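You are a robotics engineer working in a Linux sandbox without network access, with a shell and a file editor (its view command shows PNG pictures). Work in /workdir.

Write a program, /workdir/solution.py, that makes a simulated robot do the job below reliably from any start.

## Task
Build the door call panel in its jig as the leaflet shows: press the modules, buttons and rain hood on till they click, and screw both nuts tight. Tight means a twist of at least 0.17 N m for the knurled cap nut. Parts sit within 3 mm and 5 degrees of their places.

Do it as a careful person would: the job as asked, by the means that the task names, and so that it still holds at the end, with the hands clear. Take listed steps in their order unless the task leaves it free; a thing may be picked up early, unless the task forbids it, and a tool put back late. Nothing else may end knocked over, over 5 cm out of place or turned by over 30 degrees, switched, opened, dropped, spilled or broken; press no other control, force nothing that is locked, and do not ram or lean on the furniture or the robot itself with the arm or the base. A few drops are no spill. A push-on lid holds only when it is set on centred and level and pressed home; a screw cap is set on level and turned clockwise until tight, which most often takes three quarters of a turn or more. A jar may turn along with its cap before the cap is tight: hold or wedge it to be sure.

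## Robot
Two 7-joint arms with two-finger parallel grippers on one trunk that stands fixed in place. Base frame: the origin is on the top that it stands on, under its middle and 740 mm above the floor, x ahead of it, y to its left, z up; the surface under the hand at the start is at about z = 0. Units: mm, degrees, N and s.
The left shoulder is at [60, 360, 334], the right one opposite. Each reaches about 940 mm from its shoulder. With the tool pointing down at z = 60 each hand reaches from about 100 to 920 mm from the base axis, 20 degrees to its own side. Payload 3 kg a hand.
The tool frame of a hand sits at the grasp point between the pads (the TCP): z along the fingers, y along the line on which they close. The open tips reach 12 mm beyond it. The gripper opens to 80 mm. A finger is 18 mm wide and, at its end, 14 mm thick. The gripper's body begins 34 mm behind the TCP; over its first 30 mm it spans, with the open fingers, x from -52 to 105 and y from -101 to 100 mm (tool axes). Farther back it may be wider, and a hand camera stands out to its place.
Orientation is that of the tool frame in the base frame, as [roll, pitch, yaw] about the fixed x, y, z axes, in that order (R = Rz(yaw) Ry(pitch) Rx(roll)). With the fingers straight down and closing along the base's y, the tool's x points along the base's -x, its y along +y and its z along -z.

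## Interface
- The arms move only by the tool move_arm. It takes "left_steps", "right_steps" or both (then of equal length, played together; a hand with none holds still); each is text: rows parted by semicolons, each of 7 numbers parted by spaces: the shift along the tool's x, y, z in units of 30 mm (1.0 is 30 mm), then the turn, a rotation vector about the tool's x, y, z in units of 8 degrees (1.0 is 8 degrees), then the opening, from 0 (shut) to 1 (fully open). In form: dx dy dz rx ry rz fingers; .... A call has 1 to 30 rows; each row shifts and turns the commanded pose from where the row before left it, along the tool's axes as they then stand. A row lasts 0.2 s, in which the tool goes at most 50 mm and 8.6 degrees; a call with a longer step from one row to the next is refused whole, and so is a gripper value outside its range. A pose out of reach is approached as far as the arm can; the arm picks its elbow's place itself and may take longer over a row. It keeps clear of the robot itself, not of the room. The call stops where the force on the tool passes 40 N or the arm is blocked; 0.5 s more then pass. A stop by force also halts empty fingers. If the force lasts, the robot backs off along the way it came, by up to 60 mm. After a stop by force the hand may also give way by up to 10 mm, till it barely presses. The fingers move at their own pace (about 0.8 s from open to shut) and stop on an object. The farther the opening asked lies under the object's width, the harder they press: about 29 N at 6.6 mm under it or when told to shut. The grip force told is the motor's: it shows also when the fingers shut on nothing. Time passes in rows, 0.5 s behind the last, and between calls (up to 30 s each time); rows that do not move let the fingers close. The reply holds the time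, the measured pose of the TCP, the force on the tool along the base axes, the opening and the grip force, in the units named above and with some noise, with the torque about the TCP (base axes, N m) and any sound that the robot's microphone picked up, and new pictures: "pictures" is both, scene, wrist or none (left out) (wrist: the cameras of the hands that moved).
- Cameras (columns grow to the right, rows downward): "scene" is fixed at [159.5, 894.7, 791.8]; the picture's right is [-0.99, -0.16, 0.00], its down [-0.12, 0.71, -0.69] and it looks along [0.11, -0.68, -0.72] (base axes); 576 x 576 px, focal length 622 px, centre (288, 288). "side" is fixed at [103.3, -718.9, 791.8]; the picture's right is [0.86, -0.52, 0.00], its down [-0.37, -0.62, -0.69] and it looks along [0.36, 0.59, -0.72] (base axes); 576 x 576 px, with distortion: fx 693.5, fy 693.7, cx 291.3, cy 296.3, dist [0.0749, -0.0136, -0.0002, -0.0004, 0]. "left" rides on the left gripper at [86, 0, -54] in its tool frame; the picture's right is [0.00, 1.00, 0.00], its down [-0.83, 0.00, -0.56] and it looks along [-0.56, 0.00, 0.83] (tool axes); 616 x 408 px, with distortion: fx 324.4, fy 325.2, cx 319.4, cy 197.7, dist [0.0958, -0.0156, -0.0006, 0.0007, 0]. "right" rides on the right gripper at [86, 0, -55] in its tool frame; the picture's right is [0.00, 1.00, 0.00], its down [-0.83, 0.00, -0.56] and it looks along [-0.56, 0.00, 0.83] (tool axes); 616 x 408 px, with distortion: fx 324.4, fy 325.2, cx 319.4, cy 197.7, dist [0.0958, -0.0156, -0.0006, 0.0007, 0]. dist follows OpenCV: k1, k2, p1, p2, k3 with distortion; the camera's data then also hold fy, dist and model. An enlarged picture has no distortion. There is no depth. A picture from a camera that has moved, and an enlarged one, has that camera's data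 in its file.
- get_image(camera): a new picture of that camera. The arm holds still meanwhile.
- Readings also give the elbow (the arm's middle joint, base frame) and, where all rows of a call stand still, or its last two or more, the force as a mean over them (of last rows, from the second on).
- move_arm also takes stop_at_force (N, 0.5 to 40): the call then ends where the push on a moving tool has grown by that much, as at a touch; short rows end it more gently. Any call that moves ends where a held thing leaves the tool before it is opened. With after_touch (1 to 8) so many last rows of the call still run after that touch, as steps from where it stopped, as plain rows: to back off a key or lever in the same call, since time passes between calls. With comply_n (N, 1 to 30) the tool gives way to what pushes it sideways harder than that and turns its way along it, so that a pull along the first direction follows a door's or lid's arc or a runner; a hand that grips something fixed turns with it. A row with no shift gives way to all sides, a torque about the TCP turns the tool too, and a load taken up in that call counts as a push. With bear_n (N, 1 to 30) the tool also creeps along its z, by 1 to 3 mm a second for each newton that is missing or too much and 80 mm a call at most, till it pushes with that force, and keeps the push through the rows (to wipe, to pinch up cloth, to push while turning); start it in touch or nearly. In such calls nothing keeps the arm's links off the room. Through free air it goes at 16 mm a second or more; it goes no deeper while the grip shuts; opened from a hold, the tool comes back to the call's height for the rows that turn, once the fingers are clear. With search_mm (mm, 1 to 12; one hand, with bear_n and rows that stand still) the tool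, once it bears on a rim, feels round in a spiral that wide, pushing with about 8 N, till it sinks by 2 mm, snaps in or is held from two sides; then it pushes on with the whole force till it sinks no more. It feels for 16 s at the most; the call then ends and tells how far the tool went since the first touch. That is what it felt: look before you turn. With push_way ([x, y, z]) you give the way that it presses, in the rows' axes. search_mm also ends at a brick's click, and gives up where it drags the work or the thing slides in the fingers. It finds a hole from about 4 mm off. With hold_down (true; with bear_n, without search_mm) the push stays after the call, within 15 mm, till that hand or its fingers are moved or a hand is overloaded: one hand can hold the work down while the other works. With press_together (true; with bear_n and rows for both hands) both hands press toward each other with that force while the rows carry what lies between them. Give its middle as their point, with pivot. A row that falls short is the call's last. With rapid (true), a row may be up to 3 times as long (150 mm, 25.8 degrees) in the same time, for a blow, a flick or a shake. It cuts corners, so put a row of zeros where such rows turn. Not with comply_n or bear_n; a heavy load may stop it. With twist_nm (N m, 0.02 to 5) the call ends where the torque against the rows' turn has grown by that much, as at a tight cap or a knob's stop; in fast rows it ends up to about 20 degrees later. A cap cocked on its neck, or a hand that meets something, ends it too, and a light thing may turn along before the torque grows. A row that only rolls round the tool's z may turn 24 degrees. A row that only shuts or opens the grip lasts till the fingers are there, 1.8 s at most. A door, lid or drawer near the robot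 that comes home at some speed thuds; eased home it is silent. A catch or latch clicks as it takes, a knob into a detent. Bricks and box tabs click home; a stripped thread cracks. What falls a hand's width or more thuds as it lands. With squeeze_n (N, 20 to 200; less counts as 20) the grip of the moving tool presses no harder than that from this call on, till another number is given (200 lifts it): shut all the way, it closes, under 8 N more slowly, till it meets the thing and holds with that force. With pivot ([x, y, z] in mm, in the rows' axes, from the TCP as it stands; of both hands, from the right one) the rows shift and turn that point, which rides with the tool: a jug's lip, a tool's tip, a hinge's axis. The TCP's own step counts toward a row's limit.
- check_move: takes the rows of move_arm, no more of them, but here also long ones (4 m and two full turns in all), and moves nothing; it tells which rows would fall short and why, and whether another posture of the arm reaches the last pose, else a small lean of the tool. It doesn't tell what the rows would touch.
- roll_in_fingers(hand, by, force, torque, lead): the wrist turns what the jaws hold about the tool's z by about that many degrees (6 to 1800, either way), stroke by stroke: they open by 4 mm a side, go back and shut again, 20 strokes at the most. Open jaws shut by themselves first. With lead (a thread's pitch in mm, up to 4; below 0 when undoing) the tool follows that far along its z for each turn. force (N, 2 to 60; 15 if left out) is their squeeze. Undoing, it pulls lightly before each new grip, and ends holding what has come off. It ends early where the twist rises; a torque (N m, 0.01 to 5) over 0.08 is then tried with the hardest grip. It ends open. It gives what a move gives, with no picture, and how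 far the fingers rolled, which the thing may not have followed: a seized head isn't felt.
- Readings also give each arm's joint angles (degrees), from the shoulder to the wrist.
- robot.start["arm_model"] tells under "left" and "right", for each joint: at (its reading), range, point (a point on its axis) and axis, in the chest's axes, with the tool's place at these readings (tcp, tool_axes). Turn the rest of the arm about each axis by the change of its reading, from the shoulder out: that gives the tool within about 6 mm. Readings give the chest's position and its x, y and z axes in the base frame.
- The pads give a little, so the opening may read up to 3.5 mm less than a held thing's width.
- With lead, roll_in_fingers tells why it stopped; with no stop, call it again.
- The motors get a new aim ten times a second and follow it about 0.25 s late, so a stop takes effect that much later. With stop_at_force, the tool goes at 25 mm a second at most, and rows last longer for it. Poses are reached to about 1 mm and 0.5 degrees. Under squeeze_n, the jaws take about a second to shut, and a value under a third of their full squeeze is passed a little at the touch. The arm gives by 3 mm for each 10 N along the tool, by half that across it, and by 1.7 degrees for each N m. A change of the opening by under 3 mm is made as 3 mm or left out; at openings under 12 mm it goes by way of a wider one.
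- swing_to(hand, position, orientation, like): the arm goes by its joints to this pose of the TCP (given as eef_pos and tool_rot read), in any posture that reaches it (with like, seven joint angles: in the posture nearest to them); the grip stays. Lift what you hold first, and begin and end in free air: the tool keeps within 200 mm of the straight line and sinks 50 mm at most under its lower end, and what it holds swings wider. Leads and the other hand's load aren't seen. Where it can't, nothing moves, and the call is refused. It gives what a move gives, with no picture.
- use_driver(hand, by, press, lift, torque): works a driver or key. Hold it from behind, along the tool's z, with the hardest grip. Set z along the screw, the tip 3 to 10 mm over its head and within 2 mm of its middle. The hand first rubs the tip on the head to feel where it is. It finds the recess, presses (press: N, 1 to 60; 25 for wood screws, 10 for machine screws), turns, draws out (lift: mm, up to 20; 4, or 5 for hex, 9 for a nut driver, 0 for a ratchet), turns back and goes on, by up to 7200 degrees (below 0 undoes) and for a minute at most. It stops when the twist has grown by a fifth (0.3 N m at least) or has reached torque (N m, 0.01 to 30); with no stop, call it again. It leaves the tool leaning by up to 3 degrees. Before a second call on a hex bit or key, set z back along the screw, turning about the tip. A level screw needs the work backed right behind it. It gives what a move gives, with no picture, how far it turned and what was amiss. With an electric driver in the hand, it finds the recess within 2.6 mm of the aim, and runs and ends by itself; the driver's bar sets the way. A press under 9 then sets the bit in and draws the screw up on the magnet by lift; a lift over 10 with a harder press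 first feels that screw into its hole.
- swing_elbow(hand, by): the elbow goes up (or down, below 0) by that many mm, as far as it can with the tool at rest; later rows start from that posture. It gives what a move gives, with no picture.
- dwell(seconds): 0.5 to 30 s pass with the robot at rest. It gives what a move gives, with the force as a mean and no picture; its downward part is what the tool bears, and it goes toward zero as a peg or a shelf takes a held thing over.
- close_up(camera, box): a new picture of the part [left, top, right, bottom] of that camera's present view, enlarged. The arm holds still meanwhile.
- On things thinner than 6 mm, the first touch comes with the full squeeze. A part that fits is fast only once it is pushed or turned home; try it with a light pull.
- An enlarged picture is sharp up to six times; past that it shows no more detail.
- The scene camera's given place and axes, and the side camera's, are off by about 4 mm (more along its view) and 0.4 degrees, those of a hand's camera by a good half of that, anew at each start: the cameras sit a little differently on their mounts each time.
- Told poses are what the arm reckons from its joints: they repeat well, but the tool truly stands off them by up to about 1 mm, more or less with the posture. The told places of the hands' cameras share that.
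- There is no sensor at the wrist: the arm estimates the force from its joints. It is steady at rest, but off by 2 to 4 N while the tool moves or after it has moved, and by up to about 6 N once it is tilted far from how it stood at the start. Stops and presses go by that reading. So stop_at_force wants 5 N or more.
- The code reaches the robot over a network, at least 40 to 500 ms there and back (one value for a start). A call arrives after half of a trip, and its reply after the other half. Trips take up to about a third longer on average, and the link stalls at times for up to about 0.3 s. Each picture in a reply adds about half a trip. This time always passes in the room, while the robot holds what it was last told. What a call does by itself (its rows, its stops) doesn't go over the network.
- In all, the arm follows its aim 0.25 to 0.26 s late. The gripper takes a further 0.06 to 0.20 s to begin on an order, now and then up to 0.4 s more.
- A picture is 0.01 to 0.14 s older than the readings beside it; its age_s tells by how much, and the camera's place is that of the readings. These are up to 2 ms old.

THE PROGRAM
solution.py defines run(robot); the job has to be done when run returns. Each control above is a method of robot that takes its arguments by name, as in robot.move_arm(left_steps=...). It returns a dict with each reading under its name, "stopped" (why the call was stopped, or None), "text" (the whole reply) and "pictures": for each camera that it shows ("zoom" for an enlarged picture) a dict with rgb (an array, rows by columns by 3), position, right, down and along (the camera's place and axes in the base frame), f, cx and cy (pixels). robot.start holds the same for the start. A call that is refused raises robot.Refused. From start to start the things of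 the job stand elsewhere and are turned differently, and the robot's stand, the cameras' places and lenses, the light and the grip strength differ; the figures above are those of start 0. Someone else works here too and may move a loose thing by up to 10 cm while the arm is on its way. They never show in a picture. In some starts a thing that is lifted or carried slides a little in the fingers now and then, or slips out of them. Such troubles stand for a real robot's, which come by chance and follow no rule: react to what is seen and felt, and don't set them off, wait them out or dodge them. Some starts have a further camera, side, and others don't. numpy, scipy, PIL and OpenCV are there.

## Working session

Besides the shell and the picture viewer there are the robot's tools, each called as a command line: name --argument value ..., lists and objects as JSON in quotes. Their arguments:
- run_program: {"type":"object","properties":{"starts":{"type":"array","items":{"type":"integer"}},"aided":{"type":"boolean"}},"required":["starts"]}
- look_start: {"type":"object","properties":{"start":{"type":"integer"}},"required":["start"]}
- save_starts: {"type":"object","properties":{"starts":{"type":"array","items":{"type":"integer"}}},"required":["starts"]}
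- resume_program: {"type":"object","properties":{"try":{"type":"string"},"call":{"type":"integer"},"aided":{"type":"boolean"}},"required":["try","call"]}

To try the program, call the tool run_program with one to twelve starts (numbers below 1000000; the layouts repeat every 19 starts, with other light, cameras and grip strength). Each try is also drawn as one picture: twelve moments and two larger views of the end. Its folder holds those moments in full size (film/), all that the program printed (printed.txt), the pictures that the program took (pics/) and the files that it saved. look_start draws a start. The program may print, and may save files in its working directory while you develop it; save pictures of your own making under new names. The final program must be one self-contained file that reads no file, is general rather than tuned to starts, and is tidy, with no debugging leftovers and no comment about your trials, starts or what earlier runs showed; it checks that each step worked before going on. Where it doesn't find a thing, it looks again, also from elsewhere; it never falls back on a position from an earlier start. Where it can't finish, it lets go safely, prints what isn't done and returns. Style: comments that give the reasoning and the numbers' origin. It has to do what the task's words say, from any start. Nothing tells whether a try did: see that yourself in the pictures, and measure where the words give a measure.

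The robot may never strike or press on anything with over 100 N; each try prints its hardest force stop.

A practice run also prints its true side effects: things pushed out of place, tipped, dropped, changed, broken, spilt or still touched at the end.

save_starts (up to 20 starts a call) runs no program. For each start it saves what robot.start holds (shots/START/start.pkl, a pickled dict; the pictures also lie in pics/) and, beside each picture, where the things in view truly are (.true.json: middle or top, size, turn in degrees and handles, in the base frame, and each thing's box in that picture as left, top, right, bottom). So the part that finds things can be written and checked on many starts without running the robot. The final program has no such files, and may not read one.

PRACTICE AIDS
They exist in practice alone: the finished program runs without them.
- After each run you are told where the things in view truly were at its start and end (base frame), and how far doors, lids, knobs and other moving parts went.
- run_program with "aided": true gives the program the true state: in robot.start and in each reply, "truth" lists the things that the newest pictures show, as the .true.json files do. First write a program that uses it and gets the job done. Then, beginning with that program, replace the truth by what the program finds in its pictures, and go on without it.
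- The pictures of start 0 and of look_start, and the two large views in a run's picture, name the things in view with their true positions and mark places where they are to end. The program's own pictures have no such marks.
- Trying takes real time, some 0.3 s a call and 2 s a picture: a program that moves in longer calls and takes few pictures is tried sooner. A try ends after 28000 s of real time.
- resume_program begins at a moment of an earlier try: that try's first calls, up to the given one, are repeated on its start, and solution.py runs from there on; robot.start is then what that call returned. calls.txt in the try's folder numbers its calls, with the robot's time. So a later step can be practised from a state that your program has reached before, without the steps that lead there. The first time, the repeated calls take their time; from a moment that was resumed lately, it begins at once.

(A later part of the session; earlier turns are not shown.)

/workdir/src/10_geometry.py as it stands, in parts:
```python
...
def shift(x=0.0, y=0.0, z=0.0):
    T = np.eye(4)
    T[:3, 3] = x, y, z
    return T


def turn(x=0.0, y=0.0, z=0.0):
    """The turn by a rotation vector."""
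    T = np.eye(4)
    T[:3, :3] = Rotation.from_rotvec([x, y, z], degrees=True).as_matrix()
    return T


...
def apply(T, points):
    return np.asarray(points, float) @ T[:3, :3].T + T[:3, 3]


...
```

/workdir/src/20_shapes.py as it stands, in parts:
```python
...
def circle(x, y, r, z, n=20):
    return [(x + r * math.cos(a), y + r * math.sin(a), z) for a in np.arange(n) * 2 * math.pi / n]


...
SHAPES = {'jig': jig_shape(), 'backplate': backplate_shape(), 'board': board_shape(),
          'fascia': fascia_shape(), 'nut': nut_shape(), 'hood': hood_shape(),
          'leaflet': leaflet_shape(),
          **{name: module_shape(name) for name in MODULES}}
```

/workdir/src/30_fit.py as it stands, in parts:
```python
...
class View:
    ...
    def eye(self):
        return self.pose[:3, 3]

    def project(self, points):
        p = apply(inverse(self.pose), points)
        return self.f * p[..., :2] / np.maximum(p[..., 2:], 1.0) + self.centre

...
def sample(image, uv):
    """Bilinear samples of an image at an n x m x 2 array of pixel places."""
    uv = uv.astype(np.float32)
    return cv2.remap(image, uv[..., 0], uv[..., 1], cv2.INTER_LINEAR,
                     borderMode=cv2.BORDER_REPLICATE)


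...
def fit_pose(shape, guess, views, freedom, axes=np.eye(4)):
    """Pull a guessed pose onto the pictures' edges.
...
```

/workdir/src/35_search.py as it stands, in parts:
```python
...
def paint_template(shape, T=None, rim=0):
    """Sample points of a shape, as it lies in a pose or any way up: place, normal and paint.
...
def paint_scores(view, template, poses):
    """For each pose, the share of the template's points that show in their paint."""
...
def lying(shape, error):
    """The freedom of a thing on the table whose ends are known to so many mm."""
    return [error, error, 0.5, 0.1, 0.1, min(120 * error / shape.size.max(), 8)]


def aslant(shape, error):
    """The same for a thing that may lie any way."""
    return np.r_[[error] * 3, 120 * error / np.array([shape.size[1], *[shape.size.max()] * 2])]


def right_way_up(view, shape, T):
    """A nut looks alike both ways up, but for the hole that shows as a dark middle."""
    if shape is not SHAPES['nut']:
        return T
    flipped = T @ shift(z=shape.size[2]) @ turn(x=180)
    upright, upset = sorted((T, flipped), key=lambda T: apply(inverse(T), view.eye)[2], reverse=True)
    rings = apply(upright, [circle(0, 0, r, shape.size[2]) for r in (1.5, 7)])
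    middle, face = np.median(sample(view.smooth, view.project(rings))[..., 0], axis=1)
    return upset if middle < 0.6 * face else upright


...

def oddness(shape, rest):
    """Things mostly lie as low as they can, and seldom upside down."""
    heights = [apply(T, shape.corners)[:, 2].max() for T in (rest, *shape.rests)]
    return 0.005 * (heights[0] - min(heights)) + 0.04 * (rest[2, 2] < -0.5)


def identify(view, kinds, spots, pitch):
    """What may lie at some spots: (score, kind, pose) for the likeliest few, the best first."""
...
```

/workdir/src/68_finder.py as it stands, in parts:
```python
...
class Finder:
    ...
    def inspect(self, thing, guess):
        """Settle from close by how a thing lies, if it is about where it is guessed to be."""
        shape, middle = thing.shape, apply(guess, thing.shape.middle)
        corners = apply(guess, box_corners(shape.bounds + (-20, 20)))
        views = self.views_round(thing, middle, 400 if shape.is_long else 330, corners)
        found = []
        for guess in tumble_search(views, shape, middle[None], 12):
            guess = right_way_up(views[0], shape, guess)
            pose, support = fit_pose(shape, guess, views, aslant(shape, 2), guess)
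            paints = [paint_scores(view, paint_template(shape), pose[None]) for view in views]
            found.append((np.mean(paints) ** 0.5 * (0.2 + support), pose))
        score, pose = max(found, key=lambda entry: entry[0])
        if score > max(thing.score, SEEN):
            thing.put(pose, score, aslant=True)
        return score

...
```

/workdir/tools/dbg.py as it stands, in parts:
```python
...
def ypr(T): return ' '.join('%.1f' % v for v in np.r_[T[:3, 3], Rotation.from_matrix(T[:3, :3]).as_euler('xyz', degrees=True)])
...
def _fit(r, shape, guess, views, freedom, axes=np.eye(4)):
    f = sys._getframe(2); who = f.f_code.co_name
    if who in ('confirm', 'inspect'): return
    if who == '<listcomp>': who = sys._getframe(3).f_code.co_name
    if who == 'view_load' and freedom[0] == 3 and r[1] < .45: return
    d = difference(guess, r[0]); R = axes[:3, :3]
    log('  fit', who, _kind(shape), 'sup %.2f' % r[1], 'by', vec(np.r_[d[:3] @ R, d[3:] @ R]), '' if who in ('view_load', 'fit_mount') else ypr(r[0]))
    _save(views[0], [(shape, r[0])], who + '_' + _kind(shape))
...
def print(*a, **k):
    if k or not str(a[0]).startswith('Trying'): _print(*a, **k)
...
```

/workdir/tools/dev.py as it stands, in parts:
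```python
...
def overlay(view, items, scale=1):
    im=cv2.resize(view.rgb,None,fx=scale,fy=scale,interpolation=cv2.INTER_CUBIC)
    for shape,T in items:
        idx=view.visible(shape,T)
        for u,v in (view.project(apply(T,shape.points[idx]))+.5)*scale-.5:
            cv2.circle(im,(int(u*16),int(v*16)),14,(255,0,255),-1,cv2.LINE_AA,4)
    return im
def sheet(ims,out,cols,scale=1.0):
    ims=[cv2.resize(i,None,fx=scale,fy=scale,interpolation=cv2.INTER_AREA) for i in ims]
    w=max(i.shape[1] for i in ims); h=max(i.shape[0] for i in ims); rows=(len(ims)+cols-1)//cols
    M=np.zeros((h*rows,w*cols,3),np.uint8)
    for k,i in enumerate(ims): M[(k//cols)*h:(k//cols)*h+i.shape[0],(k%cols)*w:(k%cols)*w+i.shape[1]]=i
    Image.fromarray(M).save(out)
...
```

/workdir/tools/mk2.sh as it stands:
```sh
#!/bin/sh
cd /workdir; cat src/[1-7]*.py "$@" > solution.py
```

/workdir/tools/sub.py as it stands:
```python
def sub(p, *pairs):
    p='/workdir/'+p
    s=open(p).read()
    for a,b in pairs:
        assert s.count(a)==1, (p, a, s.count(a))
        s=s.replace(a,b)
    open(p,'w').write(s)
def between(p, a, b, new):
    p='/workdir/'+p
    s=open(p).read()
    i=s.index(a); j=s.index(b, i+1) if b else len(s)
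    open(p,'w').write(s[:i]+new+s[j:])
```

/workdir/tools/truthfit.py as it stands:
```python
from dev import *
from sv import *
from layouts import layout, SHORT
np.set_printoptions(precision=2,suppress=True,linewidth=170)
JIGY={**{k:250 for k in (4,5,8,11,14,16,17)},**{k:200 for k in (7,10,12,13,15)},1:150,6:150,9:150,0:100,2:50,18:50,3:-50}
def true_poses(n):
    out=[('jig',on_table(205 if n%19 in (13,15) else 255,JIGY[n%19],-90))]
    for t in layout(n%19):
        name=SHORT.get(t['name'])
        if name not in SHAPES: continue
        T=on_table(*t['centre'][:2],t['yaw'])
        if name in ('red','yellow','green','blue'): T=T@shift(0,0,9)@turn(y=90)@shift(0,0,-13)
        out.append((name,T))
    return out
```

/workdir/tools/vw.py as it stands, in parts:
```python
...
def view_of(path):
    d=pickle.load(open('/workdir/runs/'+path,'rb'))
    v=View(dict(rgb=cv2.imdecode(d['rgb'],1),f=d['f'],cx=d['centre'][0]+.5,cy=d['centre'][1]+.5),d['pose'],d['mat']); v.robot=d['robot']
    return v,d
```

```bash
cd /workdir && cat src/20_shapes.py
```

```text
# ---------------------------------------------------------------------------------------------
# Shapes of the things, measured in calibrated close-ups from several sides. x runs along the
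# panel from its orange end, z = 0 is each thing's underside.
# ---------------------------------------------------------------------------------------------

# How each paint looks from above, once a picture is balanced so that the mat looks as given.
PAINTS = {
    'mat': (68, 102, 133), 'cream': (186, 179, 157), 'paper': (178, 173, 162),
    'white': (193, 190, 184), 'grey': (113, 113, 113), 'steel': (94, 100, 110),
    'black': (36, 36, 36), 'orange': (185, 95, 45), 'pcb': (25, 70, 38), 'brass': (150, 112, 22),
    'red': (160, 32, 32), 'yellow': (194, 155, 30), 'green': (35, 105, 52), 'blue': (30, 68, 142),
}


def rectangle(x0, x1, y0, y1, z):
    return [(x0, y0, z), (x1, y0, z), (x1, y1, z), (x0, y1, z)]


def circle(x, y, r, z, n=20):
    return [(x + r * math.cos(a), y + r * math.sin(a), z) for a in np.arange(n) * 2 * math.pi / n]


class Shape:
    """Coloured convex solids, and the lines that show on them as edges in a picture."""

    def __init__(self):
        self.solids, self.lines, self.pinches = [], [], []
        self.symmetries = [np.eye(4)]

    def solid(self, colour, corners):
        self.solids.append((colour, np.array(corners, float)))

    def line(self, *points):
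        self.lines += [np.array(pair, float) for pair in zip(points, points[1:])]

    def loop(self, points):
        self.line(*points, points[0])

    def box(self, colour, x0, x1, y0, y1, z0, z1, chamfer=0.0, edges='top sides'):
        """A box with its top edges chamfered; `edges` names those that show well."""
        (x0, x1), (y0, y1), c = sorted((x0, x1)), sorted((y0, y1)), chamfer
        foot, rim = rectangle(x0, x1, y0, y1, z0), rectangle(x0, x1, y0, y1, z1 - c)
        top = rectangle(x0 + c, x1 - c, y0 + c, y1 - c, z1)
        self.solid(colour, foot + rim + top)
        if 'top' in edges:
            self.loop(rim)
            if c:
                self.loop(top)
        if 'foot' in edges:
            self.loop(foot)
        if 'sides' in edges:
            for pair in zip(foot, rim):
                self.line(*pair)

    def peg(self, colour, x, y, r, z0, z1):
        self.solid(colour, circle(x, y, r, z0, 12) + circle(x, y, r, z1, 12))

    def pinch(self, axis, x0, x1, y0, y1, z0, z1, offsets=(0,), cost=0.0):
        """A block that the jaws can close on along an axis, at its middle or so far beside it."""
        self.pinches.append((axis, np.array([[x0, y0, z0], [x1, y1, z1]]), offsets, cost))

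    def finish(self, spacing):
        """Sample the lines and the faces, and keep each solid as its planes for ray casting."""
        points, tangents, owners = [], [], []
        for i, (a, b) in enumerate(self.lines):
            n = max(1, round(norm(b - a) / spacing))
            points += list(a + np.outer((np.arange(n) + 0.5) / n, b - a))
            tangents += [(b - a) / norm(b - a)] * n
            owners += [i] * n
        self.points, self.tangents, self.owners = map(np.array, (points, tangents, owners))
        hulls = [ConvexHull(corners) for _, corners in self.solids]
        self.planes = [np.unique(hull.equations.round(6), axis=0) for hull in hulls]
        self.corners = np.vstack([corners for _, corners in self.solids])
        self.bounds = np.column_stack([self.corners.min(0), self.corners.max(0)])[None]
        self.middle, self.size = self.bounds[0].mean(1), np.ptp(self.corners, axis=0)
        self.is_long = self.size[0] > 200

        rng, rows = np.random.default_rng(0), []
        for (paint, corners), hull in zip(self.solids, hulls):
            faces = corners[hull.simplices]
            areas = np.linalg.norm(np.cross(*(faces[:, 1:] - faces[:, :1]).swapaxes(0, 1)), axis=1) / 2
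            i = np.searchsorted(areas.cumsum(), np.arange(0, hull.area - 1e-6, 3 * spacing ** 2))
            spots = (rng.dirichlet([1, 1, 1], len(i))[..., None] * faces[i]).sum(1)
            rows.append(np.c_[spots, hull.equations[i, :3], [list(PAINTS).index(paint)] * len(i)])
        rows = rng.permutation(np.vstack(rows))      # so that any first few are a fair sample
        for planes in self.planes:
            outside = rows[:, :3] + 0.2 * rows[:, 3:6]
            rows = rows[(outside @ planes[:, :3].T + planes[:, 3]).max(1) > 0]
        self.skin, self.normals, self.paints = rows[:, :3], rows[:, 3:6], rows[:, 6].astype(int)
        self.bulk = np.vstack([self.skin, self.corners, self.points])
        return self

    def rests(self):
        """The ways to lie on the table, upright first, each with the middle over the origin."""
        rests = []
        for R in (np.eye(4), turn(y=90), turn(y=-90), turn(x=90), turn(x=-90), turn(x=180)):
            if not any(np.allclose((R @ S)[2], T[2] * [1, 1, 1, 0])
                       for S in self.symmetries for T in rests):
                x, y, _ = apply(R, self.middle)
                rests.append(shift(-x, -y, -apply(R, self.corners)[:, 2].min()) @ R)
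        return [T for T in rests if T[2, 3] < 100]      # a long part does not stand on its end

    def hides(self, eye, points):
        """Which points a solid covers, seen from the eye (both in the shape's own frame)."""
        hidden = np.zeros(len(points), bool)
        for planes in self.planes:
            # The solids are shrunk a little, so that none hides its own edges.
            height = planes[:, :3] @ eye + planes[:, 3] + 0.08
            rate = (points - eye) @ planes[:, :3].T
            t = -height / np.where(np.abs(rate) < 1e-9, 1e-9, rate)
            enter = np.where(rate < -1e-9, t, 0).max(1)
            hidden |= enter < np.where(rate >= -1e-9, t, 1).min(1).clip(max=1)
        return hidden


def joined(items):
    """One shape for the edges of several (shape, pose) that move together."""
    s = Shape()
    s.points = np.vstack([apply(T, shape.points) for shape, T in items])
    s.tangents = np.vstack([shape.tangents @ T[:3, :3].T for shape, T in items])
    s.planes = [planes @ inverse(T) for shape, T in items for planes in shape.planes]
    s.middle = s.points.mean(0)
    return s


# Per module: its place along the panel, its length, its colour, and the length of its header.
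MODULES = {
    'camera': (-98.5, 30, 'black', 12),
    'speaker': (-60.5, 36, 'grey', 16),
    'red': (-8.5, 18, 'red', 20),
    'yellow': (13.5, 18, 'yellow', 20),
    'green': (35.5, 18, 'green', 20),
    'blue': (57.5, 18, 'blue', 20),
    'reader': (92.5, 40, 'white', 22),
}
STUD_X = 129.5
BLOCK_X = -29.5


def jig_shape():
    s = Shape()
    s.box('cream', -170, 170, -42, 42, 0, 10, 1.6, edges='')
    for a in (-1, 1):
        s.line((-168, 42 * a, 8.4), (168, 42 * a, 8.4))
        s.line((170 * a, -40, 8.4), (170 * a, 40, 8.4))
        profile = [(0, 10), (0, 15), (3, 18), (8, 18), (8, 10)]     # a stop, with its lead-in
        ends = [[((142.8 + d) * a, y, z) for d, z in profile] for y in (-18, 18)]
        s.solid('cream' if a > 0 else 'orange', ends[0] + ends[1])
        s.loop([ends[0][2], ends[0][3], ends[1][3], ends[1][2]])
        if a < 0:
            s.loop(rectangle(-142.8, -150.8, -18, 18, 10))
            s.line(ends[0][1], ends[1][1])
        for b in (-1, 1):
            ends = [[(x * a, (24.8 + d) * b, z) for d, z in profile] for x in (80, 115.2)]
            s.solid('cream', ends[0] + ends[1])
            s.line(ends[0][2], ends[0][3], ends[1][3], ends[1][2])
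            s.line(ends[0][1], ends[1][1])
            s.loop(circle(160 * a, 32 * b, 4.4, 10.5, 8))
    s.loop(circle(84.5, 0, 3.8, 13.5, 12))
    return s.finish(2.0)


def backplate_shape():
    s = Shape()
    s.box('grey', -142, 142, -24, 24, 0, 4, edges='foot')
    for a in (-1, 1):
        s.box('grey' if a > 0 else 'orange', 121 * a, 142 * a, -24, 24, 4, 16, edges='top')
        profile = [(0, 4), (0, 14.8), (1.2, 16), (3, 16), (3, 4)]     # a wall, with its lead-in
        s.solid('grey', [(x, (21 + d) * a, z) for d, z in profile for x in (-121, 121)])
        s.solid('grey', [((118 + d) * a, y, z) for d, z in profile for y in (-21, 21)])
        s.box('grey', -118, 118, 17 * a, 21 * a, 4, 10, edges='')
        for y, z in ((24, 16), (17, 10), (17, 4)):
            s.line((-118, y * a, z), (118, y * a, z))
        s.peg('grey', STUD_X * a, 0, 3, 16, 43)
        s.loop(circle(STUD_X * a, 0, 2, 43, 8))
    s.loop(rectangle(-119.2, 119.2, -22.2, 22.2, 16))
    s.loop(rectangle(-118, 118, -21, 21, 14.8))
    s.loop(circle(84.5, 0, 6, 4))
    s.line((BLOCK_X - 3, 21, 15), (BLOCK_X - 3, 17.7, 15), (BLOCK_X + 3, 17.7, 15),
           (BLOCK_X + 3, 21, 15))
    s.pinch('y', -142, 142, -24, 24, 0, 16, (0, -20, 20, -40, 40, -60, 60))
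    return s.finish(2.0)


def board_shape():
    s = Shape()
    s.box('pcb', -117.5, 117.5, -20.5, 20.5, 0, 1.6, edges='')
    for z in (0, 1.6):
        s.line((BLOCK_X + 4, 17, z), (BLOCK_X + 4, 20.5, z), (117.5, 20.5, z), (117.5, -20.5, z),
               (-117.5, -20.5, z), (-117.5, 20.5, z), (BLOCK_X - 4, 20.5, z), (BLOCK_X - 4, 17, z))
    s.box('orange', BLOCK_X - 6, BLOCK_X + 6, -14, 14, 1.6, 16.6, edges='top foot sides')
    for x, _, colour, length in MODULES.values():
        s.box(colour, x - 3.5, x + 3.5, -length / 2, length / 2, 1.6, 7.1, 1.5, 'top foot')
    s.pinch('y', BLOCK_X - 6, BLOCK_X + 6, -14, 14, 1.6, 16.6)
    s.pinch('x', BLOCK_X - 6, BLOCK_X + 6, -14, 14, 1.6, 16.6, cost=1.0)
    return s.finish(2.0)


def fascia_shape():
    s = Shape()
    bars = [-118]
    for x, length, _, _ in MODULES.values():
        window = [x - length / 2 - 0.75, x + length / 2 + 0.75]
        s.loop(rectangle(*window, -15.75, 15.75, 19.5))
        bars += window
    for x0, x1 in zip(bars[::2], bars[1::2] + [118]):
        s.box('steel', x0, x1, -15.75, 15.75, 17, 19.5, edges='')
    for a in (-1, 1):
        s.box('steel', -142, 142, 21.5 * a, 24 * a, 0, 17, edges='')
        s.box('steel', -118, 118, 15.75 * a, 24 * a, 17, 19.5, edges='')
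        s.box('steel', 118 * a, 142 * a, -24, 24, 0, 19.5, edges='top')
        s.line((-118, 24 * a, 19.5), (118, 24 * a, 19.5))
        s.line((-142, 24 * a, 17), (142, 24 * a, 17))
        s.loop(circle(STUD_X * a, 0, 3.6, 19.5, 16))
    s.pinch('y', -142, 142, -24, 24, 0, 19.5, (0, -20, 20, -40, 40, -60, 60))
    return s.finish(2.0)


def module_shape(name):
    _, length, colour, _ = MODULES[name]
    s, a = Shape(), length / 2
    s.symmetries.append(turn(z=180))
    s.box('black', -a, a, -15, 15, 0, 6, edges='top foot sides')
    s.box('pcb', -a, a, -15, 15, 6, 7.6, edges='top')
    s.box(colour, -a, a, -15, 15, 7.6, 25, 1.5)
    if name == 'camera':
        for r in (9, 11.5):
            s.loop(circle(0, 0, r, 25.5, 24))
    elif name == 'speaker':
        for i in range(-3, 4):
            half = 10.5 - abs(i)
            s.loop(rectangle(4.2 * i - 0.9, 4.2 * i + 0.9, -half, half, 25))
    elif name == 'reader':
        for r in (3, 4, 6.5, 7.5, 10.2, 11.2):
            s.loop(circle(0, 0, r, 25, 24))
    else:
        s.loop(circle(0, 0, 6.2, 25.3))
        for b in (-1, 1):
            s.loop(rectangle(-5.5, 5.5, 9.5 * b, 11.3 * b, 25))
        s.loop(rectangle(-4.8, 4.8, -11.3, 11.3, 0))
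    s.pinch('y', -a, a, -15, 15, 0, 23.5, (0, -a / 3, a / 3))
    s.pinch('x', -a, a, -15, 15, 0, 23.5, (0, -7, 7, -13, 13), cost=0.3)
    s.pinch('z', -a, a, -14, 14, 0, 25, (0, -5, 5), cost=0.6)
    return s.finish(1.2)


def nut_shape():
    s = Shape()
    s.symmetries = [turn(z=a) for a in range(0, 360, 30)]
    s.solid('brass', circle(0, 0, 11.5, 0) + circle(0, 0, 11.5, 11.5) + circle(0, 0, 10, 13))
    for r, z in ((3.6, 0), (10.2, 0), (11.6, 0), (11.6, 11.5), (10, 13)):
        s.loop(circle(0, 0, r, z, 30))
    s.pinch('y', -5, 5, -11.3, 11.3, 0, 12, (0, -4, 4))
    return s.finish(1.2)


def hood_shape():
    s = Shape()
    s.box('black', -27.5, -24.5, -27.5, 27.5, 0, 33, edges='')
    for z in (0, 33):
        s.line((-24.5, -24.5, z), (-24.5, 24.5, z))
        s.line((-27.5, -27.5, z), (-27.5, 27.5, z))
    for a in (-1, 1):
        profile = [(-27.5, 0), (27.5, 0), (27.5, 18), (2.5, 33), (-27.5, 33)]
        s.solid('black', [(x, y * a, z) for x, z in profile for y in (24.5, 27.5)])
        s.loop([(x, 27.5 * a, z) for x, z in profile])
        s.line(*[(max(x, -24.5), 24.5 * a, z) for x, z in profile])
        s.box('black', -24.5, 25.5, 20.5 * a, 24.5 * a, 9, 12, edges='')
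        for z in (9, 12):
            s.line((-24.5, 20.5 * a, z), (25.5, 20.5 * a, z), (25.5, 24.5 * a, z))
        for z in (0, 18):
            s.line((27.5, 24.5 * a, z), (27.5, 27.5 * a, z))
        s.pinch('y', -20, 6, 26 * a - 1.5, 26 * a + 1.5, 12, 33, (0, -7, 7), cost=2.5)
    s.pinch('y', -27.5, 14, -27.5, 27.5, 0, 33, (0, -10, 10))
    s.pinch('x', -27.5, -24.5, -20, 20, 12, 33, (0, -8, 8), cost=2.0)
    return s.finish(1.5)


def leaflet_shape():
    """A sheet that leans back at 60 degrees on its base plate; it faces -y."""
    s = Shape()
    ends = [[(x, 56.5, 265), (x, -96.5, 1), (x, 96.5, 1)] for x in (-210, 210)]
    s.solid('paper', ends[0] + ends[1])
    s.line(*ends[0])
    s.line(*ends[1])
    s.line(ends[0][1], ends[1][1])
    return s.finish(6.0)


def fingers_shape(gap):
    """The two fingers in the tool frame, with the straight edges of their black pads."""
    s = Shape()
    for side in (-1, 1):
        def at(x, y, z):
            return x, side * (gap / 2 + y), z
        s.solid('black', [at(x, y, z) for x in (-7.6, 9) for y in (0, 14.3) for z in (-6, 9.5)])
        s.solid('white', [at(x, y, z) for x in (-10, 10) for y, z in (
            (8.5, -6.1), (16, -6.1), (16, -34), (27, -34))])
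        s.line(at(9, 9.45, 8), at(9, 9.45, -4.5))
        s.line(at(9, 14.3, 8), at(9, 14.3, -4.5))
        s.line(at(9, 1.5, 9.5), at(9, 13.5, 9.5))
        s.line(at(-7.6, 1.5, -6), at(-7.6, 7, -6))
        s.line(at(-5, 8, -6), at(7, 8, -6))
    return s.finish(1.0)


SHAPES = {'jig': jig_shape(), 'backplate': backplate_shape(), 'board': board_shape(),
          'fascia': fascia_shape(), 'nut': nut_shape(), 'hood': hood_shape(),
          'leaflet': leaflet_shape(),
          **{name: module_shape(name) for name in MODULES}}
```

```bash
cd /workdir && cat src/30_fit.py; cat tools/vw.py tools/res.py tools/sm.sh tools/seg.sh tools/dry.py
```

```text
# ---------------------------------------------------------------------------------------------
# Fitting a shape's edges to pictures
# ---------------------------------------------------------------------------------------------

def camera_pose(picture):
    T = shift(*picture['position'])
    axes = np.column_stack([picture[key] for key in ('right', 'down', 'along')])
    T[:3, :3] = Rotation.from_matrix(axes).as_matrix()
    return T


class View:
    """An undistorted picture with its camera's pose (x right, y down, z along the view)."""

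    def __init__(self, picture, pose, mat=None):
        self.rgb = np.asarray(picture['rgb'])
        self.f = picture['f']
        self.centre = np.array([picture['cx'], picture['cy']]) - 0.5    # pixel middles at integers
        self.pose = pose
        self.mat = mat_colour(self.rgb) if mat is None else mat
        self.blockers = []      # (shape, pose) of what is known to stand in the picture
        self.robot = np.zeros((0, 4))       # spheres round the robot's links: x, y, z, radius
        self.smooth = cv2.GaussianBlur(self.rgb.astype(np.float32), (0, 0), 0.8)

    def paints(self):
        return paint_maps(self.smooth, self.mat)

    def hidden(self):
        """The pixels that the robot and the blockers take up."""
        v, u = np.indices(self.rgb.shape[:2])[:, ::4, ::4]
        rays = np.dstack([u - self.centre[0], v - self.centre[1], np.full(u.shape, self.f)])
        centres = apply(inverse(self.pose), self.robot[:, :3])
        along = (rays / np.linalg.norm(rays, axis=2, keepdims=True) @ centres.T).clip(min=0)
        hit = (np.square(centres).sum(1) - along ** 2 < self.robot[:, 3] ** 2).any(2)
        return (cv2.resize(hit.astype(np.uint8), self.rgb.shape[1::-1]) > 0) | self.covered(self.blockers, 2)

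    def open_paints(self):
        """The paint maps with a border; there and where the robot hides things, any paint may be."""
        maps = np.where(self.hidden[..., None], 0.3, self.paints)
        return np.pad(maps, ((1, 1), (1, 1), (0, 0)), constant_values=0.3)

    @property
    def eye(self):
        return self.pose[:3, 3]

    def project(self, points):
        p = apply(inverse(self.pose), points)
        return self.f * p[..., :2] / np.maximum(p[..., 2:], 1.0) + self.centre

    def ground(self, uv, z=0.0):
        """Where the rays through some pixels meet a level plane."""
        rays = np.c_[(uv - self.centre) / self.f, np.ones(len(uv))] @ self.pose[:3, :3].T
        return self.eye + rays * (z - self.eye[2]) / np.minimum(rays[:, 2:], -0.05)

    def inside(self, uv, margin=0):
        rows, cols = self.rgb.shape[:2]
        return ((uv >= margin) & (uv <= np.array([cols, rows]) - 1 - margin)).all(-1)

    def outline(self, corners):
        return cv2.convexHull(self.project(corners).clip(-9000, 9000).round().astype(np.int32))

    def covered(self, items, grow=1):
        """The pixels that some (shape, pose) take up."""
        mask = np.zeros(self.rgb.shape[:2], np.uint8)
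        for shape, T in items:
            for _, corners in shape.solids:
                cv2.fillConvexPoly(mask, self.outline(apply(T, corners)), 1)
        return cv2.dilate(mask, None, iterations=grow) > 0

    def visible(self, shape, T):
        """Indices of the shape's edge points that this view shows."""
        points = apply(T, shape.points)
        uv = self.project(points)
        index = np.flatnonzero(self.inside(uv, 4))
        for other, U in [(shape, T), *self.blockers]:
            back = inverse(U)
            index = index[~other.hides(apply(back, self.eye), apply(back, points[index]))]
        # Lines that are seen end on, or behind each other, must not outweigh the rest.
        cells = uv[index] // (0.8 * self.f / norm(points.mean(0) - self.eye))
        return np.sort(index[np.unique(cells @ (1, 4096), return_index=True)[1]])


def sample(image, uv):
    """Bilinear samples of an image at an n x m x 2 array of pixel places."""
    uv = uv.astype(np.float32)
    return cv2.remap(image, uv[..., 0], uv[..., 1], cv2.INTER_LINEAR,
                     borderMode=cv2.BORDER_REPLICATE)


class Profiles:
    """The picture's edges that run beside a shape's edge points, up to `reach` mm off.

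    Per point: `jacobian`, how a nudge of the shape about the centre moves it across its edge;
    `places` (mm across) and `strengths` (0 to 1) of the edges found that way, pixel by pixel.
    """

    def __init__(self, view, shape, T, index, reach, centre):
        points = apply(T, shape.points[index])
        uv = view.project(points)
        along = view.project(points + 0.1 * shape.tangents[index] @ T[:3, :3].T) - uv
        self.scale = view.f / np.maximum((points - view.eye) @ view.pose[:3, 2], 1.0)   # px per mm
        length = np.linalg.norm(along, axis=1) + 1e-9
        along /= length[:, None]
        across = along[:, ::-1] * [-1, 1]
        slant = (across * (uv - view.centre)).sum(1, keepdims=True) / view.f
        direction = np.hstack([across, -slant]) @ view.pose[:3, :3].T
        self.jacobian = np.hstack([direction, np.cross(points - centre, direction) * math.pi / 180])

        n = int(np.clip(reach * self.scale.max(), 3, 120)) + 2
        steps = np.arange(-n, n + 1.0)
        grid = uv[:, None] + across[:, None] * steps[None, :, None]
        before, here, after = (sample(view.smooth, grid + k * along[:, None]) for k in (-2, 0, 2))
        profile = (before + here + after) / 3
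        slope = np.linalg.norm(profile[:, 2:] - profile[:, :-2], axis=2) / 2
        # An edge that crosses the model's at a wide angle belongs to something else.
        lengthwise = np.linalg.norm(after - before, axis=2)[:, 2:-2] / 4
        left, peak, right = slope[:, :-2], slope[:, 1:-1], slope[:, 2:]
        is_peak = (peak > left) & (peak >= right) & (lengthwise < 0.7 * peak)
        is_peak &= (length > 0.02 * self.scale)[:, None]      # not seen end on
        fraction = 0.5 * (left - right) / np.minimum(left - 2 * peak + right, -1e-9)
        self.places = (steps[2:-2] + is_peak * fraction) / self.scale[:, None]
        # Contrast makes an edge as strong in the shade as in the light; the offset keeps the
        # grain in black areas from counting. Grain gives up to 0.015, real edges 0.04 and more.
        contrast = peak / (profile[:, 2:-2].mean(2) + 25)
        self.strengths = is_peak * contrast ** 3 / (contrast ** 3 + 0.03 ** 3)

    def support(self, nudges, tolerance):
        """For each nudge, the number of points that then lie on an edge."""
        sigma = max(tolerance * self.scale.mean(), 0.9)
        table = ndimage.gaussian_filter1d(self.strengths, sigma, mode='constant')
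        table = np.pad(np.minimum(table * sigma * math.sqrt(2 * math.pi), 1), ((0, 0), (1, 1)))
        column = (nudges @ self.jacobian.T) * self.scale + table.shape[1] / 2
        return table[np.arange(len(table)), column.clip(0, table.shape[1] - 1).astype(int)].sum(1)

    def nearest(self, tolerance):
        """Per point: the offset to the edges close by, a weight for it, and its support."""
        sigma = np.maximum(tolerance, 0.9 / self.scale)[:, None]
        belief = self.strengths * np.exp(-0.5 * (self.places / sigma) ** 2)
        total = belief.sum(1)
        return (belief * self.places).sum(1) / (total + 1e-9), total / (total + 0.15), belief.max(1)


def fit_pose(shape, guess, views, freedom, axes=np.eye(4)):
    """Pull a guessed pose onto the pictures' edges.

    freedom: how far the pose is likely to be off the guess, along and about the given axes.
    Gives the pose and the share of the visible edge points that lie on a picture's edge.
    """
    basis = np.kron(np.eye(2), axes[:3, :3]) * freedom      # x is the nudge in these units
    centre = apply(guess, shape.middle)

    def pose(x):
        return nudge(guess, basis @ x, centre)

    def profiles(x, shown, reach):
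        return [Profiles(view, shape, pose(x), index, reach, centre + (basis @ x)[:3])
                for view, index in shown]

    def showing(x, most):
        shown = [(view, view.visible(shape, pose(x))) for view in views]
        return [(view, i[::len(i) // most + 1]) for view, i in shown if len(i) >= 8]

    # Edges run side by side a millimetre or two apart, so the whole range is searched first:
    # the best of many random nudges breed ever closer ones.
    rng, shown = np.random.default_rng(0), showing(np.zeros(6), 250)
    if not shown:
        return guess, 0.0
    moves = np.vstack([p.jacobian for p in profiles(np.zeros(6), shown, 0)]) @ basis
    effect = np.sqrt(np.square(moves).mean(0)) + 1e-6
    tolerance, count = norm(effect), len(moves)
    found = profiles(np.zeros(6), shown, 3 * tolerance)
    x = np.vstack([np.zeros(6), rng.normal(0, 1, (1500, 6))])
    for tolerance in tolerance / np.array([4, 7, 12, 20]):
        merit = sum(p.support(x @ basis.T, tolerance) for p in found) / count
        best = x[np.argsort(0.004 * np.square(x).sum(1) - merit)[:40]]
        steps = rng.normal(0, 1, (20, *best.shape)) * np.minimum(tolerance / effect, 0.5)
        x = np.vstack([best, *(best + steps)])

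    x = best[0]
    for tolerance in (max(2 * tolerance, 0.4), max(tolerance, 0.25), 0.2):
        shown = showing(x, 500)
        if not shown:
            return guess, 0.0
        for _ in range(3):
            A, b, support = np.eye(6), -x, []
            for p in profiles(x, shown, 2.5 * tolerance):
                offset, weight, seen = p.nearest(tolerance)
                # Neighbouring points share their errors, so each counts for less than one.
                J, weight = p.jacobian @ basis, weight / (0.3 + 2 * tolerance) ** 2
                A, b = A + J.T @ (J * weight[:, None]), b + J.T @ (weight * offset)
                support.append(seen)
            x = x + np.linalg.solve(A, b)
    return pose(x), float(np.concatenate(support).mean())
from dev import *
import pickle
def view_of(path):
    d=pickle.load(open('/workdir/runs/'+path,'rb'))
    v=View(dict(rgb=cv2.imdecode(d['rgb'],1),f=d['f'],cx=d['centre'][0]+.5,cy=d['centre'][1]+.5),d['pose'],d['mat']); v.robot=d['robot']
    return v,d
"""res.py RUN CALL [extra.py]: build solution.py to go on from the state saved at that call."""
import sys, base64, subprocess
run, call = sys.argv[1], int(sys.argv[2])
b = base64.b64encode(open('/workdir/runs/%s/state_%04d.pkl' % (run, call), 'rb').read()).decode()
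open('/tmp/res_tail.py', 'w').write('''
_STATE = pickle.loads(base64.b64decode(%r))
_S['calls'] = %d
Job.explore = lambda self: _restore(self, _STATE)
''' % (b, call))
subprocess.run(['/workdir/tools/mk2.sh', 'tools/dbg.py', '/tmp/res_tail.py', *sys.argv[3:]])
#!/bin/sh
# sm.sh RUNPREFIX: one short summary per run
for d in /workdir/runs/$1*; do
  echo "== $(basename $d) L$(( ${d##*start} % 19 )) $(tail -1 $d/log.txt | tr -s ' ') plans $(grep -c PLAN $d/log.txt) high $(grep HIGH $d/log.txt | grep -vc nut) | $(tail -1 $d/printed.txt | cut -c1-80)"
  awk '/PLAN/{p=$4} /TROUBLE|passed its limit|heard: [^s]/{s=$0; gsub(/ +/," ",s); sub(/F \[.*STOP/,"",s); print "  ", substr(s,1,130)} /CHECK/{if($6>2.2) print "  ",$1,$4,"miss",$6}' $d/log.txt | head -${N:-14}
done
#!/bin/sh
# seg.sh RUN FROM TO [width]
awk -v a=$2 -v b=$3 '$1>=a && $1<=b {$2=""; print}' /workdir/runs/$1/log.txt | sed 's/  */ /g; s/stopped in row/row/; s/; the commanded pose is now the measured one//' | cut -c1-${4:-160}; echo
"""Dry run of planning and routes on a kinematic stand-in: dry.py N.. | dry.py RUN CALL"""
import sys,time,pickle
from truthfit import *
np.set_printoptions(precision=1, suppress=True, linewidth=200)
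class Fake:
    class Refused(Exception): pass
    def __init__(s,n):
        s.start=pickle.load(open('/workdir/shots/%d/start.pkl'%(n%19),'rb')); s.r={k:v for k,v in s.start.items() if k not in('pictures',)}; s.r['stopped']=None; s.r['text']=''; s.swings=0
    def put(s,a,q):
        T=a.chain.forward(q)[0][0]; n=a.name; s.r=dict(s.r)
        s.r[n+'_joint angles']=list(np.ravel(q)); s.r[n+'_eef_pos']=T[:3,3]; s.r[n+'_tool_rot']=Rotation.from_matrix(T[:3,:3]).as_euler('xyz',degrees=True); return s.r
    def swing_to(s,hand,position,orientation,like):
        s.swings+=1; a=s.arms[hand]; T=shift(*position); T[:3,:3]=Rotation.from_euler('xyz',orientation,degrees=True).as_matrix(); return s.put(a,a.chain.solve(T[None],np.array(like),free=True)[0])
    def check_move(s,**k): return {'text':''}
    def move_arm(s,**k):
        n='left' if 'left_steps' in k else 'right'; a=s.arms[n]; q=np.array(s.r[n+'_joint angles']); T=a.chain.forward(q)[0][0]
        for row in k[n+'_steps'].split(';'):
            v=np.array(row.split(),float); T=T@shift(*v[:3]*30)@turn(*v[3:6]*8); q,ok=a.chain.solve(T[None],q,free=True)
        s.put(a,q); s.r[n+'_opening']=max(v[6]*80,getattr(s,'width',0)); return s.r
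def make(n):
    r=Fake(n); job=Job(r); r.arms={a.name:a for a in job.arms}; room=job.room
    room.floor=45; room.wall=780-50*(n%19 in (13,15)); room.mat=np.array([[-45,-650],[room.wall-35,850]])
    for k,T in true_poses(n):
        t=room.leaflet if k=='leaflet' else next(t for t in room.things if t.kind==k and t.pose is None)
        t.pose=T
    job.jig.seated=True
    for a in job.arms: a.reply=r.put(a,PARKED); a.aim=a.pose
    for a in job.arms: a.reply=r.r
    return r,job
def restore(job,st):
    r=job.room
    for t,d in zip((*r.things,r.leaflet),st['things']): vars(t).update(d)
    vars(r).update(st['room'])
def lean(T): return round(math.copysign(math.degrees(math.acos(min(1,-T[2,2]))),T[2,0]))
def step(r,job,t,m):
    a=m.arm; r.width=0; a.grip(m.width+JAW_ROOM); stage='seat'
    try:
        if m.result is None: job.approach(a,m.target@m.grasp)
        stage='pick'; job.approach(a,t.pose@m.grasp); a.move(t.pose@m.grasp); r.width=m.width; a.grip(0)
        old=t.pose; a.load=Load(t,m.grasp,m.width); t.pose=None; a.rise(a.aim); stage='carry'
        job.approach(a,m.target@m.grasp); a.move(m.target@m.grasp); t.pose=m.target if m.result is None else m.result; a.let_go(); r.width=0
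        t.fitted=t.seated=m.result is None
    except Trouble as e:
        job.planner.failures.append(job.planner.at)
        if a.load: t.pose=old; a.let_go()
        return '%s: %s'%(stage,e)
def play(n,r,job):
    out=[]; t00=time.process_time()
    for t in job.parts:
        for k in range(6):
            if t.fitted: break
            m=job.planner.plan(t,job.seat(t))
            if m.arm is None: out.append('%s NOPLAN'%t.kind); break
            d='%s %s %.1f w%d l%d/%d%s'%(t.kind[:3],m.arm.name[0],m.cost,m.width,lean(t.pose@m.grasp),lean(m.target@m.grasp),'' if m.result is None else '>(%d,%d)'%tuple(m.result[:2,3]))
            e=step(r,job,t,m)
            if e or m.cost>(5 if m.result is None else 9): out.append(d+(' !!'+e if e else ''))
        if not t.fitted: t.pose=job.seat(t); t.fitted=t.seated=True; out.append(t.kind+' FAILED')
    print(n,'T%d'%(time.process_time()-t00),'sw%d'%r.swings,' | '.join(out),flush=True)
if __name__=='__main__':
    if '_' in sys.argv[1]:
        n=int(sys.argv[1].split('start')[1]); r,job=make(n); restore(job,pickle.load(open('/workdir/runs/%s/state_%04d.pkl'%(sys.argv[1],int(sys.argv[2])),'rb'))); play(n,r,job)
    else:
        for n in map(int,sys.argv[1:]): play(n,*make(n))
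```

```bash
cd /workdir/tools && cat > /tmp/e.py <<'EOF'
from sub import *
between('../src/35_search.py','def right_way_up(','def oddness(','''def settle(shape, guess, views, freedom, axes=np.eye(4)):
    """fit_pose for a thing that is newly found, and may lie any way up.

    A nut looks alike from both ends, but for the hole that shows as a dark middle.
    """
    T, support = fit_pose(shape, guess, views, freedom, axes)
    if shape is SHAPES['nut'] and abs(T[2, 2]) > 0.5:
        top = shape.size[2] * (T[2, 2] > 0)
        rings = views[0].project(apply(T, [circle(0, 0, r, top) for r in (1.5, 7)]))
        middle, face = np.median(sample(views[0].smooth, rings)[..., 0], axis=1)
        if (middle < 0.6 * face) == (T[2, 2] > 0):
            return fit_pose(shape, T @ shift(z=shape.size[2]) @ turn(x=180), views, freedom, axes)
    return T, support


def confirm(view, shape, guess):
    """Fit a guess to the edges; gives (score, pose), where paint and edges must both agree."""
    T, support = settle(shape, guess, [view], lying(shape, 2.5))
    paint = paint_scores(view, paint_template(shape, T, 4), T[None])[0]
    return paint * (1 + support) / 2, T


''')
sub('../src/68_finder.py',('''            guess = right_way_up(views[0], shape, guess)
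            pose, support = fit_pose(shape, guess, views, aslant(shape, 2), guess)
''','''            pose, support = settle(shape, guess, views, aslant(shape, 2), guess)
'''))
sub('dbg.py',("if who in ('confirm', 'inspect'): return","if who in ('confirm', 'inspect', 'settle'): return"))
EOF
python3 - < /tmp/e.py; cat sub.py dev.py; sed -n 100,125p ../src/35_search.py
cat > /tmp/t.py <<'EOF'
from vw import *
for f in ['038_start3010/v0765_id.pkl','038_start3010/v0786_id.pkl','038_start3010/v0690_id.pkl']:
    v,d=view_of(f)
    r=identify(v,d['kinds'],d['spots'],5)
    print(f,[('%.2f'%s,k,round(T[2,2],1)) for s,k,T in r[:8]])
EOF
./mk2.sh tools/dbg.py; OMP_NUM_THREADS=1 python3 - < /tmp/t.py
```

```text
def sub(p, *pairs):
    p='/workdir/'+p
    s=open(p).read()
    for a,b in pairs:
        assert s.count(a)==1, (p, a, s.count(a))
        s=s.replace(a,b)
    open(p,'w').write(s)
def between(p, a, b, new):
    p='/workdir/'+p
    s=open(p).read()
    i=s.index(a); j=s.index(b, i+1) if b else len(s)
    open(p,'w').write(s[:i]+new+s[j:])
import sys, glob, json, os
sys.path.insert(0,'/workdir/tools')
from ld import load
for _f in sorted(glob.glob('/workdir/src/*.py')):
    exec(compile(open(_f).read(),_f,'exec'),globals())
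from PIL import Image
def overlay(view, items, scale=1):
    im=cv2.resize(view.rgb,None,fx=scale,fy=scale,interpolation=cv2.INTER_CUBIC)
    for shape,T in items:
        idx=view.visible(shape,T)
        for u,v in (view.project(apply(T,shape.points[idx]))+.5)*scale-.5:
            cv2.circle(im,(int(u*16),int(v*16)),14,(255,0,255),-1,cv2.LINE_AA,4)
    return im
def sheet(ims,out,cols,scale=1.0):
    ims=[cv2.resize(i,None,fx=scale,fy=scale,interpolation=cv2.INTER_AREA) for i in ims]
    w=max(i.shape[1] for i in ims); h=max(i.shape[0] for i in ims); rows=(len(ims)+cols-1)//cols
    M=np.zeros((h*rows,w*cols,3),np.uint8)
    for k,i in enumerate(ims): M[(k//cols)*h:(k//cols)*h+i.shape[0],(k%cols)*w:(k%cols)*w+i.shape[1]]=i
    Image.fromarray(M).save(out)
def fmt(T): return str(np.r_[T[:3,3],rotvec(T)].round(2).tolist())
def ypr(T): return str(np.r_[T[:3,3],Rotation.from_matrix(T[:3,:3]).as_euler('xyz',degrees=True)].round(2).tolist())
    flipped = T @ shift(z=shape.size[2]) @ turn(x=180)
    upright, upset = sorted((T, flipped), key=lambda T: apply(inverse(T), view.eye)[2], reverse=True)
    rings = apply(upright, [circle(0, 0, r, shape.size[2]) for r in (1.5, 7)])
    middle, face = np.median(sample(view.smooth, view.project(rings))[..., 0], axis=1)
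    return upset if middle < 0.6 * face else upright


def confirm(view, shape, guess):
    """Fit a guess to the edges; gives (score, pose), where paint and edges must both agree."""
    if abs(guess[2, 2]) > 0.9:
        guess = right_way_up(view, shape, guess)
    T, support = fit_pose(shape, guess, [view], lying(shape, 2.5))
    paint = paint_scores(view, paint_template(shape, T, 4), T[None])[0]
    return paint * (1 + support) / 2, T


def oddness(shape, rest):
    """Things mostly lie as low as they can, and seldom upside down."""
    heights = [apply(T, shape.corners)[:, 2].max() for T in (rest, *shape.rests)]
    return 0.005 * (heights[0] - min(heights)) + 0.04 * (rest[2, 2] < -0.5)


def identify(view, kinds, spots, pitch):
    """What may lie at some spots: (score, kind, pose) for the likeliest few, the best first."""
    rough = [(score - oddness(SHAPES[kind], rest), kind, T)
             for kind in kinds for rest in SHAPES[kind].rests[:1 if SHAPES[kind].is_long else None]
038_start3010/v0765_id.pkl [('0.56', 'nut', np.float64(-1.0)), ('0.55', 'nut', np.float64(-1.0)), ('0.55', 'nut', np.float64(-1.0)), ('0.55', 'nut', np.float64(1.0)), ('0.55', 'nut', np.float64(-1.0)), ('0.55', 'nut', np.float64(-1.0)), ('0.55', 'nut', np.float64(-1.0)), ('0.54', 'nut', np.float64(-1.0))]
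038_start3010/v0786_id.pkl [('0.64', 'nut', np.float64(1.0)), ('0.64', 'nut', np.float64(-1.0)), ('0.64', 'nut', np.float64(-1.0)), ('0.64', 'nut', np.float64(-1.0)), ('0.64', 'nut', np.float64(-1.0)), ('0.63', 'nut', np.float64(-1.0)), ('0.63', 'nut', np.float64(-1.0)), ('0.63', 'nut', np.float64(-1.0))]
038_start3010/v0690_id.pkl [('0.57', 'nut', np.float64(1.0)), ('0.57', 'nut', np.float64(1.0)), ('0.56', 'nut', np.float64(1.0)), ('0.55', 'nut', np.float64(1.0)), ('0.55', 'nut', np.float64(1.0)), ('0.55', 'nut', np.float64(1.0)), ('0.52', 'nut', np.float64(1.0)), ('0.52', 'nut', np.float64(1.0))]Traceback (most recent call last):
  File "<stdin>", line 2, in <module>
  File "/workdir/tools/sub.py", line 10, in between
    s=open(p).read()
      ~~~~^^^
FileNotFoundError: [Errno 2] No such file or directory: '/workdir/../src/35_search.py'
```

```bash
cd /workdir/tools && sed -i "s#'\.\./src/#'src/#g; s#sub('dbg.py'#sub('tools/dbg.py'#" /tmp/e.py && python3 - < /tmp/e.py && cd .. && tools/mk2.sh tools/dbg.py; cd tools; OMP_NUM_THREADS=1 python3 - < /tmp/t.py
```

```text
038_start3010/v0765_id.pkl [('0.56', 'nut', np.float64(1.0)), ('0.56', 'nut', np.float64(-1.0)), ('0.56', 'nut', np.float64(-1.0)), ('0.55', 'nut', np.float64(-1.0)), ('0.55', 'nut', np.float64(-1.0)), ('0.55', 'nut', np.float64(-1.0)), ('0.55', 'nut', np.float64(-1.0)), ('0.54', 'nut', np.float64(-1.0))]
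038_start3010/v0786_id.pkl [('0.64', 'nut', np.float64(-1.0)), ('0.64', 'nut', np.float64(-1.0)), ('0.64', 'nut', np.float64(-1.0)), ('0.63', 'nut', np.float64(-1.0)), ('0.63', 'nut', np.float64(-1.0)), ('0.63', 'nut', np.float64(-1.0)), ('0.63', 'nut', np.float64(-1.0)), ('0.63', 'nut', np.float64(-1.0))]
038_start3010/v0690_id.pkl [('0.57', 'nut', np.float64(1.0)), ('0.57', 'nut', np.float64(1.0)), ('0.56', 'nut', np.float64(1.0)), ('0.55', 'nut', np.float64(1.0)), ('0.55', 'nut', np.float64(1.0)), ('0.55', 'nut', np.float64(1.0)), ('0.53', 'nut', np.float64(1.0)), ('0.52', 'nut', np.float64(1.0))]
```

```bash
cd /workdir/tools && export OMP_NUM_THREADS=1; (timeout 550 python3 dry.py 17 13 > /tmp/d1.txt 2>&1 &  timeout 550 python3 dry.py 4 8 > /tmp/d2.txt 2>&1; wait); cat /tmp/d1.txt /tmp/d2.txt
```

```text
17 T134 sw268 boa l 10.2 w28 l30/30>(510,-240) | cam r 5.1 w29 l-15/-15 | nut r 8.0 w22 l0/0 | nut r 7.8 w22 l-30/-30 | hoo r 5.9 w3 l-15/-15
13 T174 sw242 cam r 6.0 w29 l-15/-15 | spe r 5.7 w30 l-15/-15 | gre r 9.2 w30 l45/-30>(450,-80) | nut r 12.5 w22 l-30/-30 | hoo r 6.4 w2 l-30/-30
4 T203 sw243 boa l 9.3 w28 l-30/-30>(570,-120) | cam r 5.1 w29 l-15/-15 | red l 9.9 w30 l-30/45>(270,-20) | blu r 9.1 w25 l-15/-15>(257,-20) | nut l 14.7 w22 l-15/-15>(470,-60) | nut r 7.9 w22 l0/0 | hoo r 6.1 w3 l0/0
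8 T92 sw226 cam r 5.1 w29 l-15/-15 | yel l 10.2 w25 l-15/-15>(359,-106) | nut r 7.8 w22 l0/0 | hoo r 5.8 w3 l-15/-15
```

```bash
cd /workdir/tools && cat > /tmp/t.py <<'EOF'
from vw import *
ims=[]
for f in ['038_start3010/v0765_id.pkl','038_start3010/v0786_id.pkl','038_start3010/v0690_id.pkl']:
    v,d=view_of(f)
    r=identify(v,d['kinds'],d['spots'],5)
    for s,k,T in r[:3]:
        top=13*(T[2,2]>0)
        rings=v.project(apply(T,[circle(0,0,rr,top) for rr in (1.5,7)]))
        print('%.2f'%s,ypr(T),np.median(sample(v.smooth,rings)[...,0],axis=1))
        c=v.project(apply(T,SHAPES['nut'].middle)).astype(int)
        im=overlay(v,[(SHAPES['nut'],T)],2)
        ims.append(np.pad(im,((200,200),(200,200),(0,0)))[2*c[1]:2*c[1]+400,2*c[0]:2*c[0]+400])
sheet(ims,'/tmp/m.png',3,0.8)
EOF
OMP_NUM_THREADS=1 python3 - < /tmp/t.py
```

```text
0.56 [401.98, 33.22, 0.11, -0.0, -0.0, 21.17] [  2.434588 168.76929 ]
0.56 [401.83, 33.18, 12.99, -180.0, -0.01, -44.87] [  2.1511726 169.08417  ]
0.56 [401.88, 33.26, 13.04, -180.0, -0.0, -47.78] [  2.0705662 168.31424  ]
0.64 [400.15, 34.0, 13.0, 180.0, -0.0, -91.74] [  2.3251176 114.1025   ]
0.64 [400.16, 33.09, 13.0, -180.0, -0.0, -25.35] [  2.3343692 115.64065  ]
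0.64 [400.99, 34.16, 12.99, -180.0, -0.0, -159.59] [  4.197912 113.91849 ]
0.57 [199.53, 129.68, -0.25, 0.0, -0.0, -20.81] [200.39142 202.16623]
0.57 [199.53, 129.71, -0.07, 0.0, -0.0, -21.71] [200.37045 202.24683]
0.56 [199.56, 129.69, -0.06, -0.0, -0.0, 45.0] [200.4852 202.4234]
```

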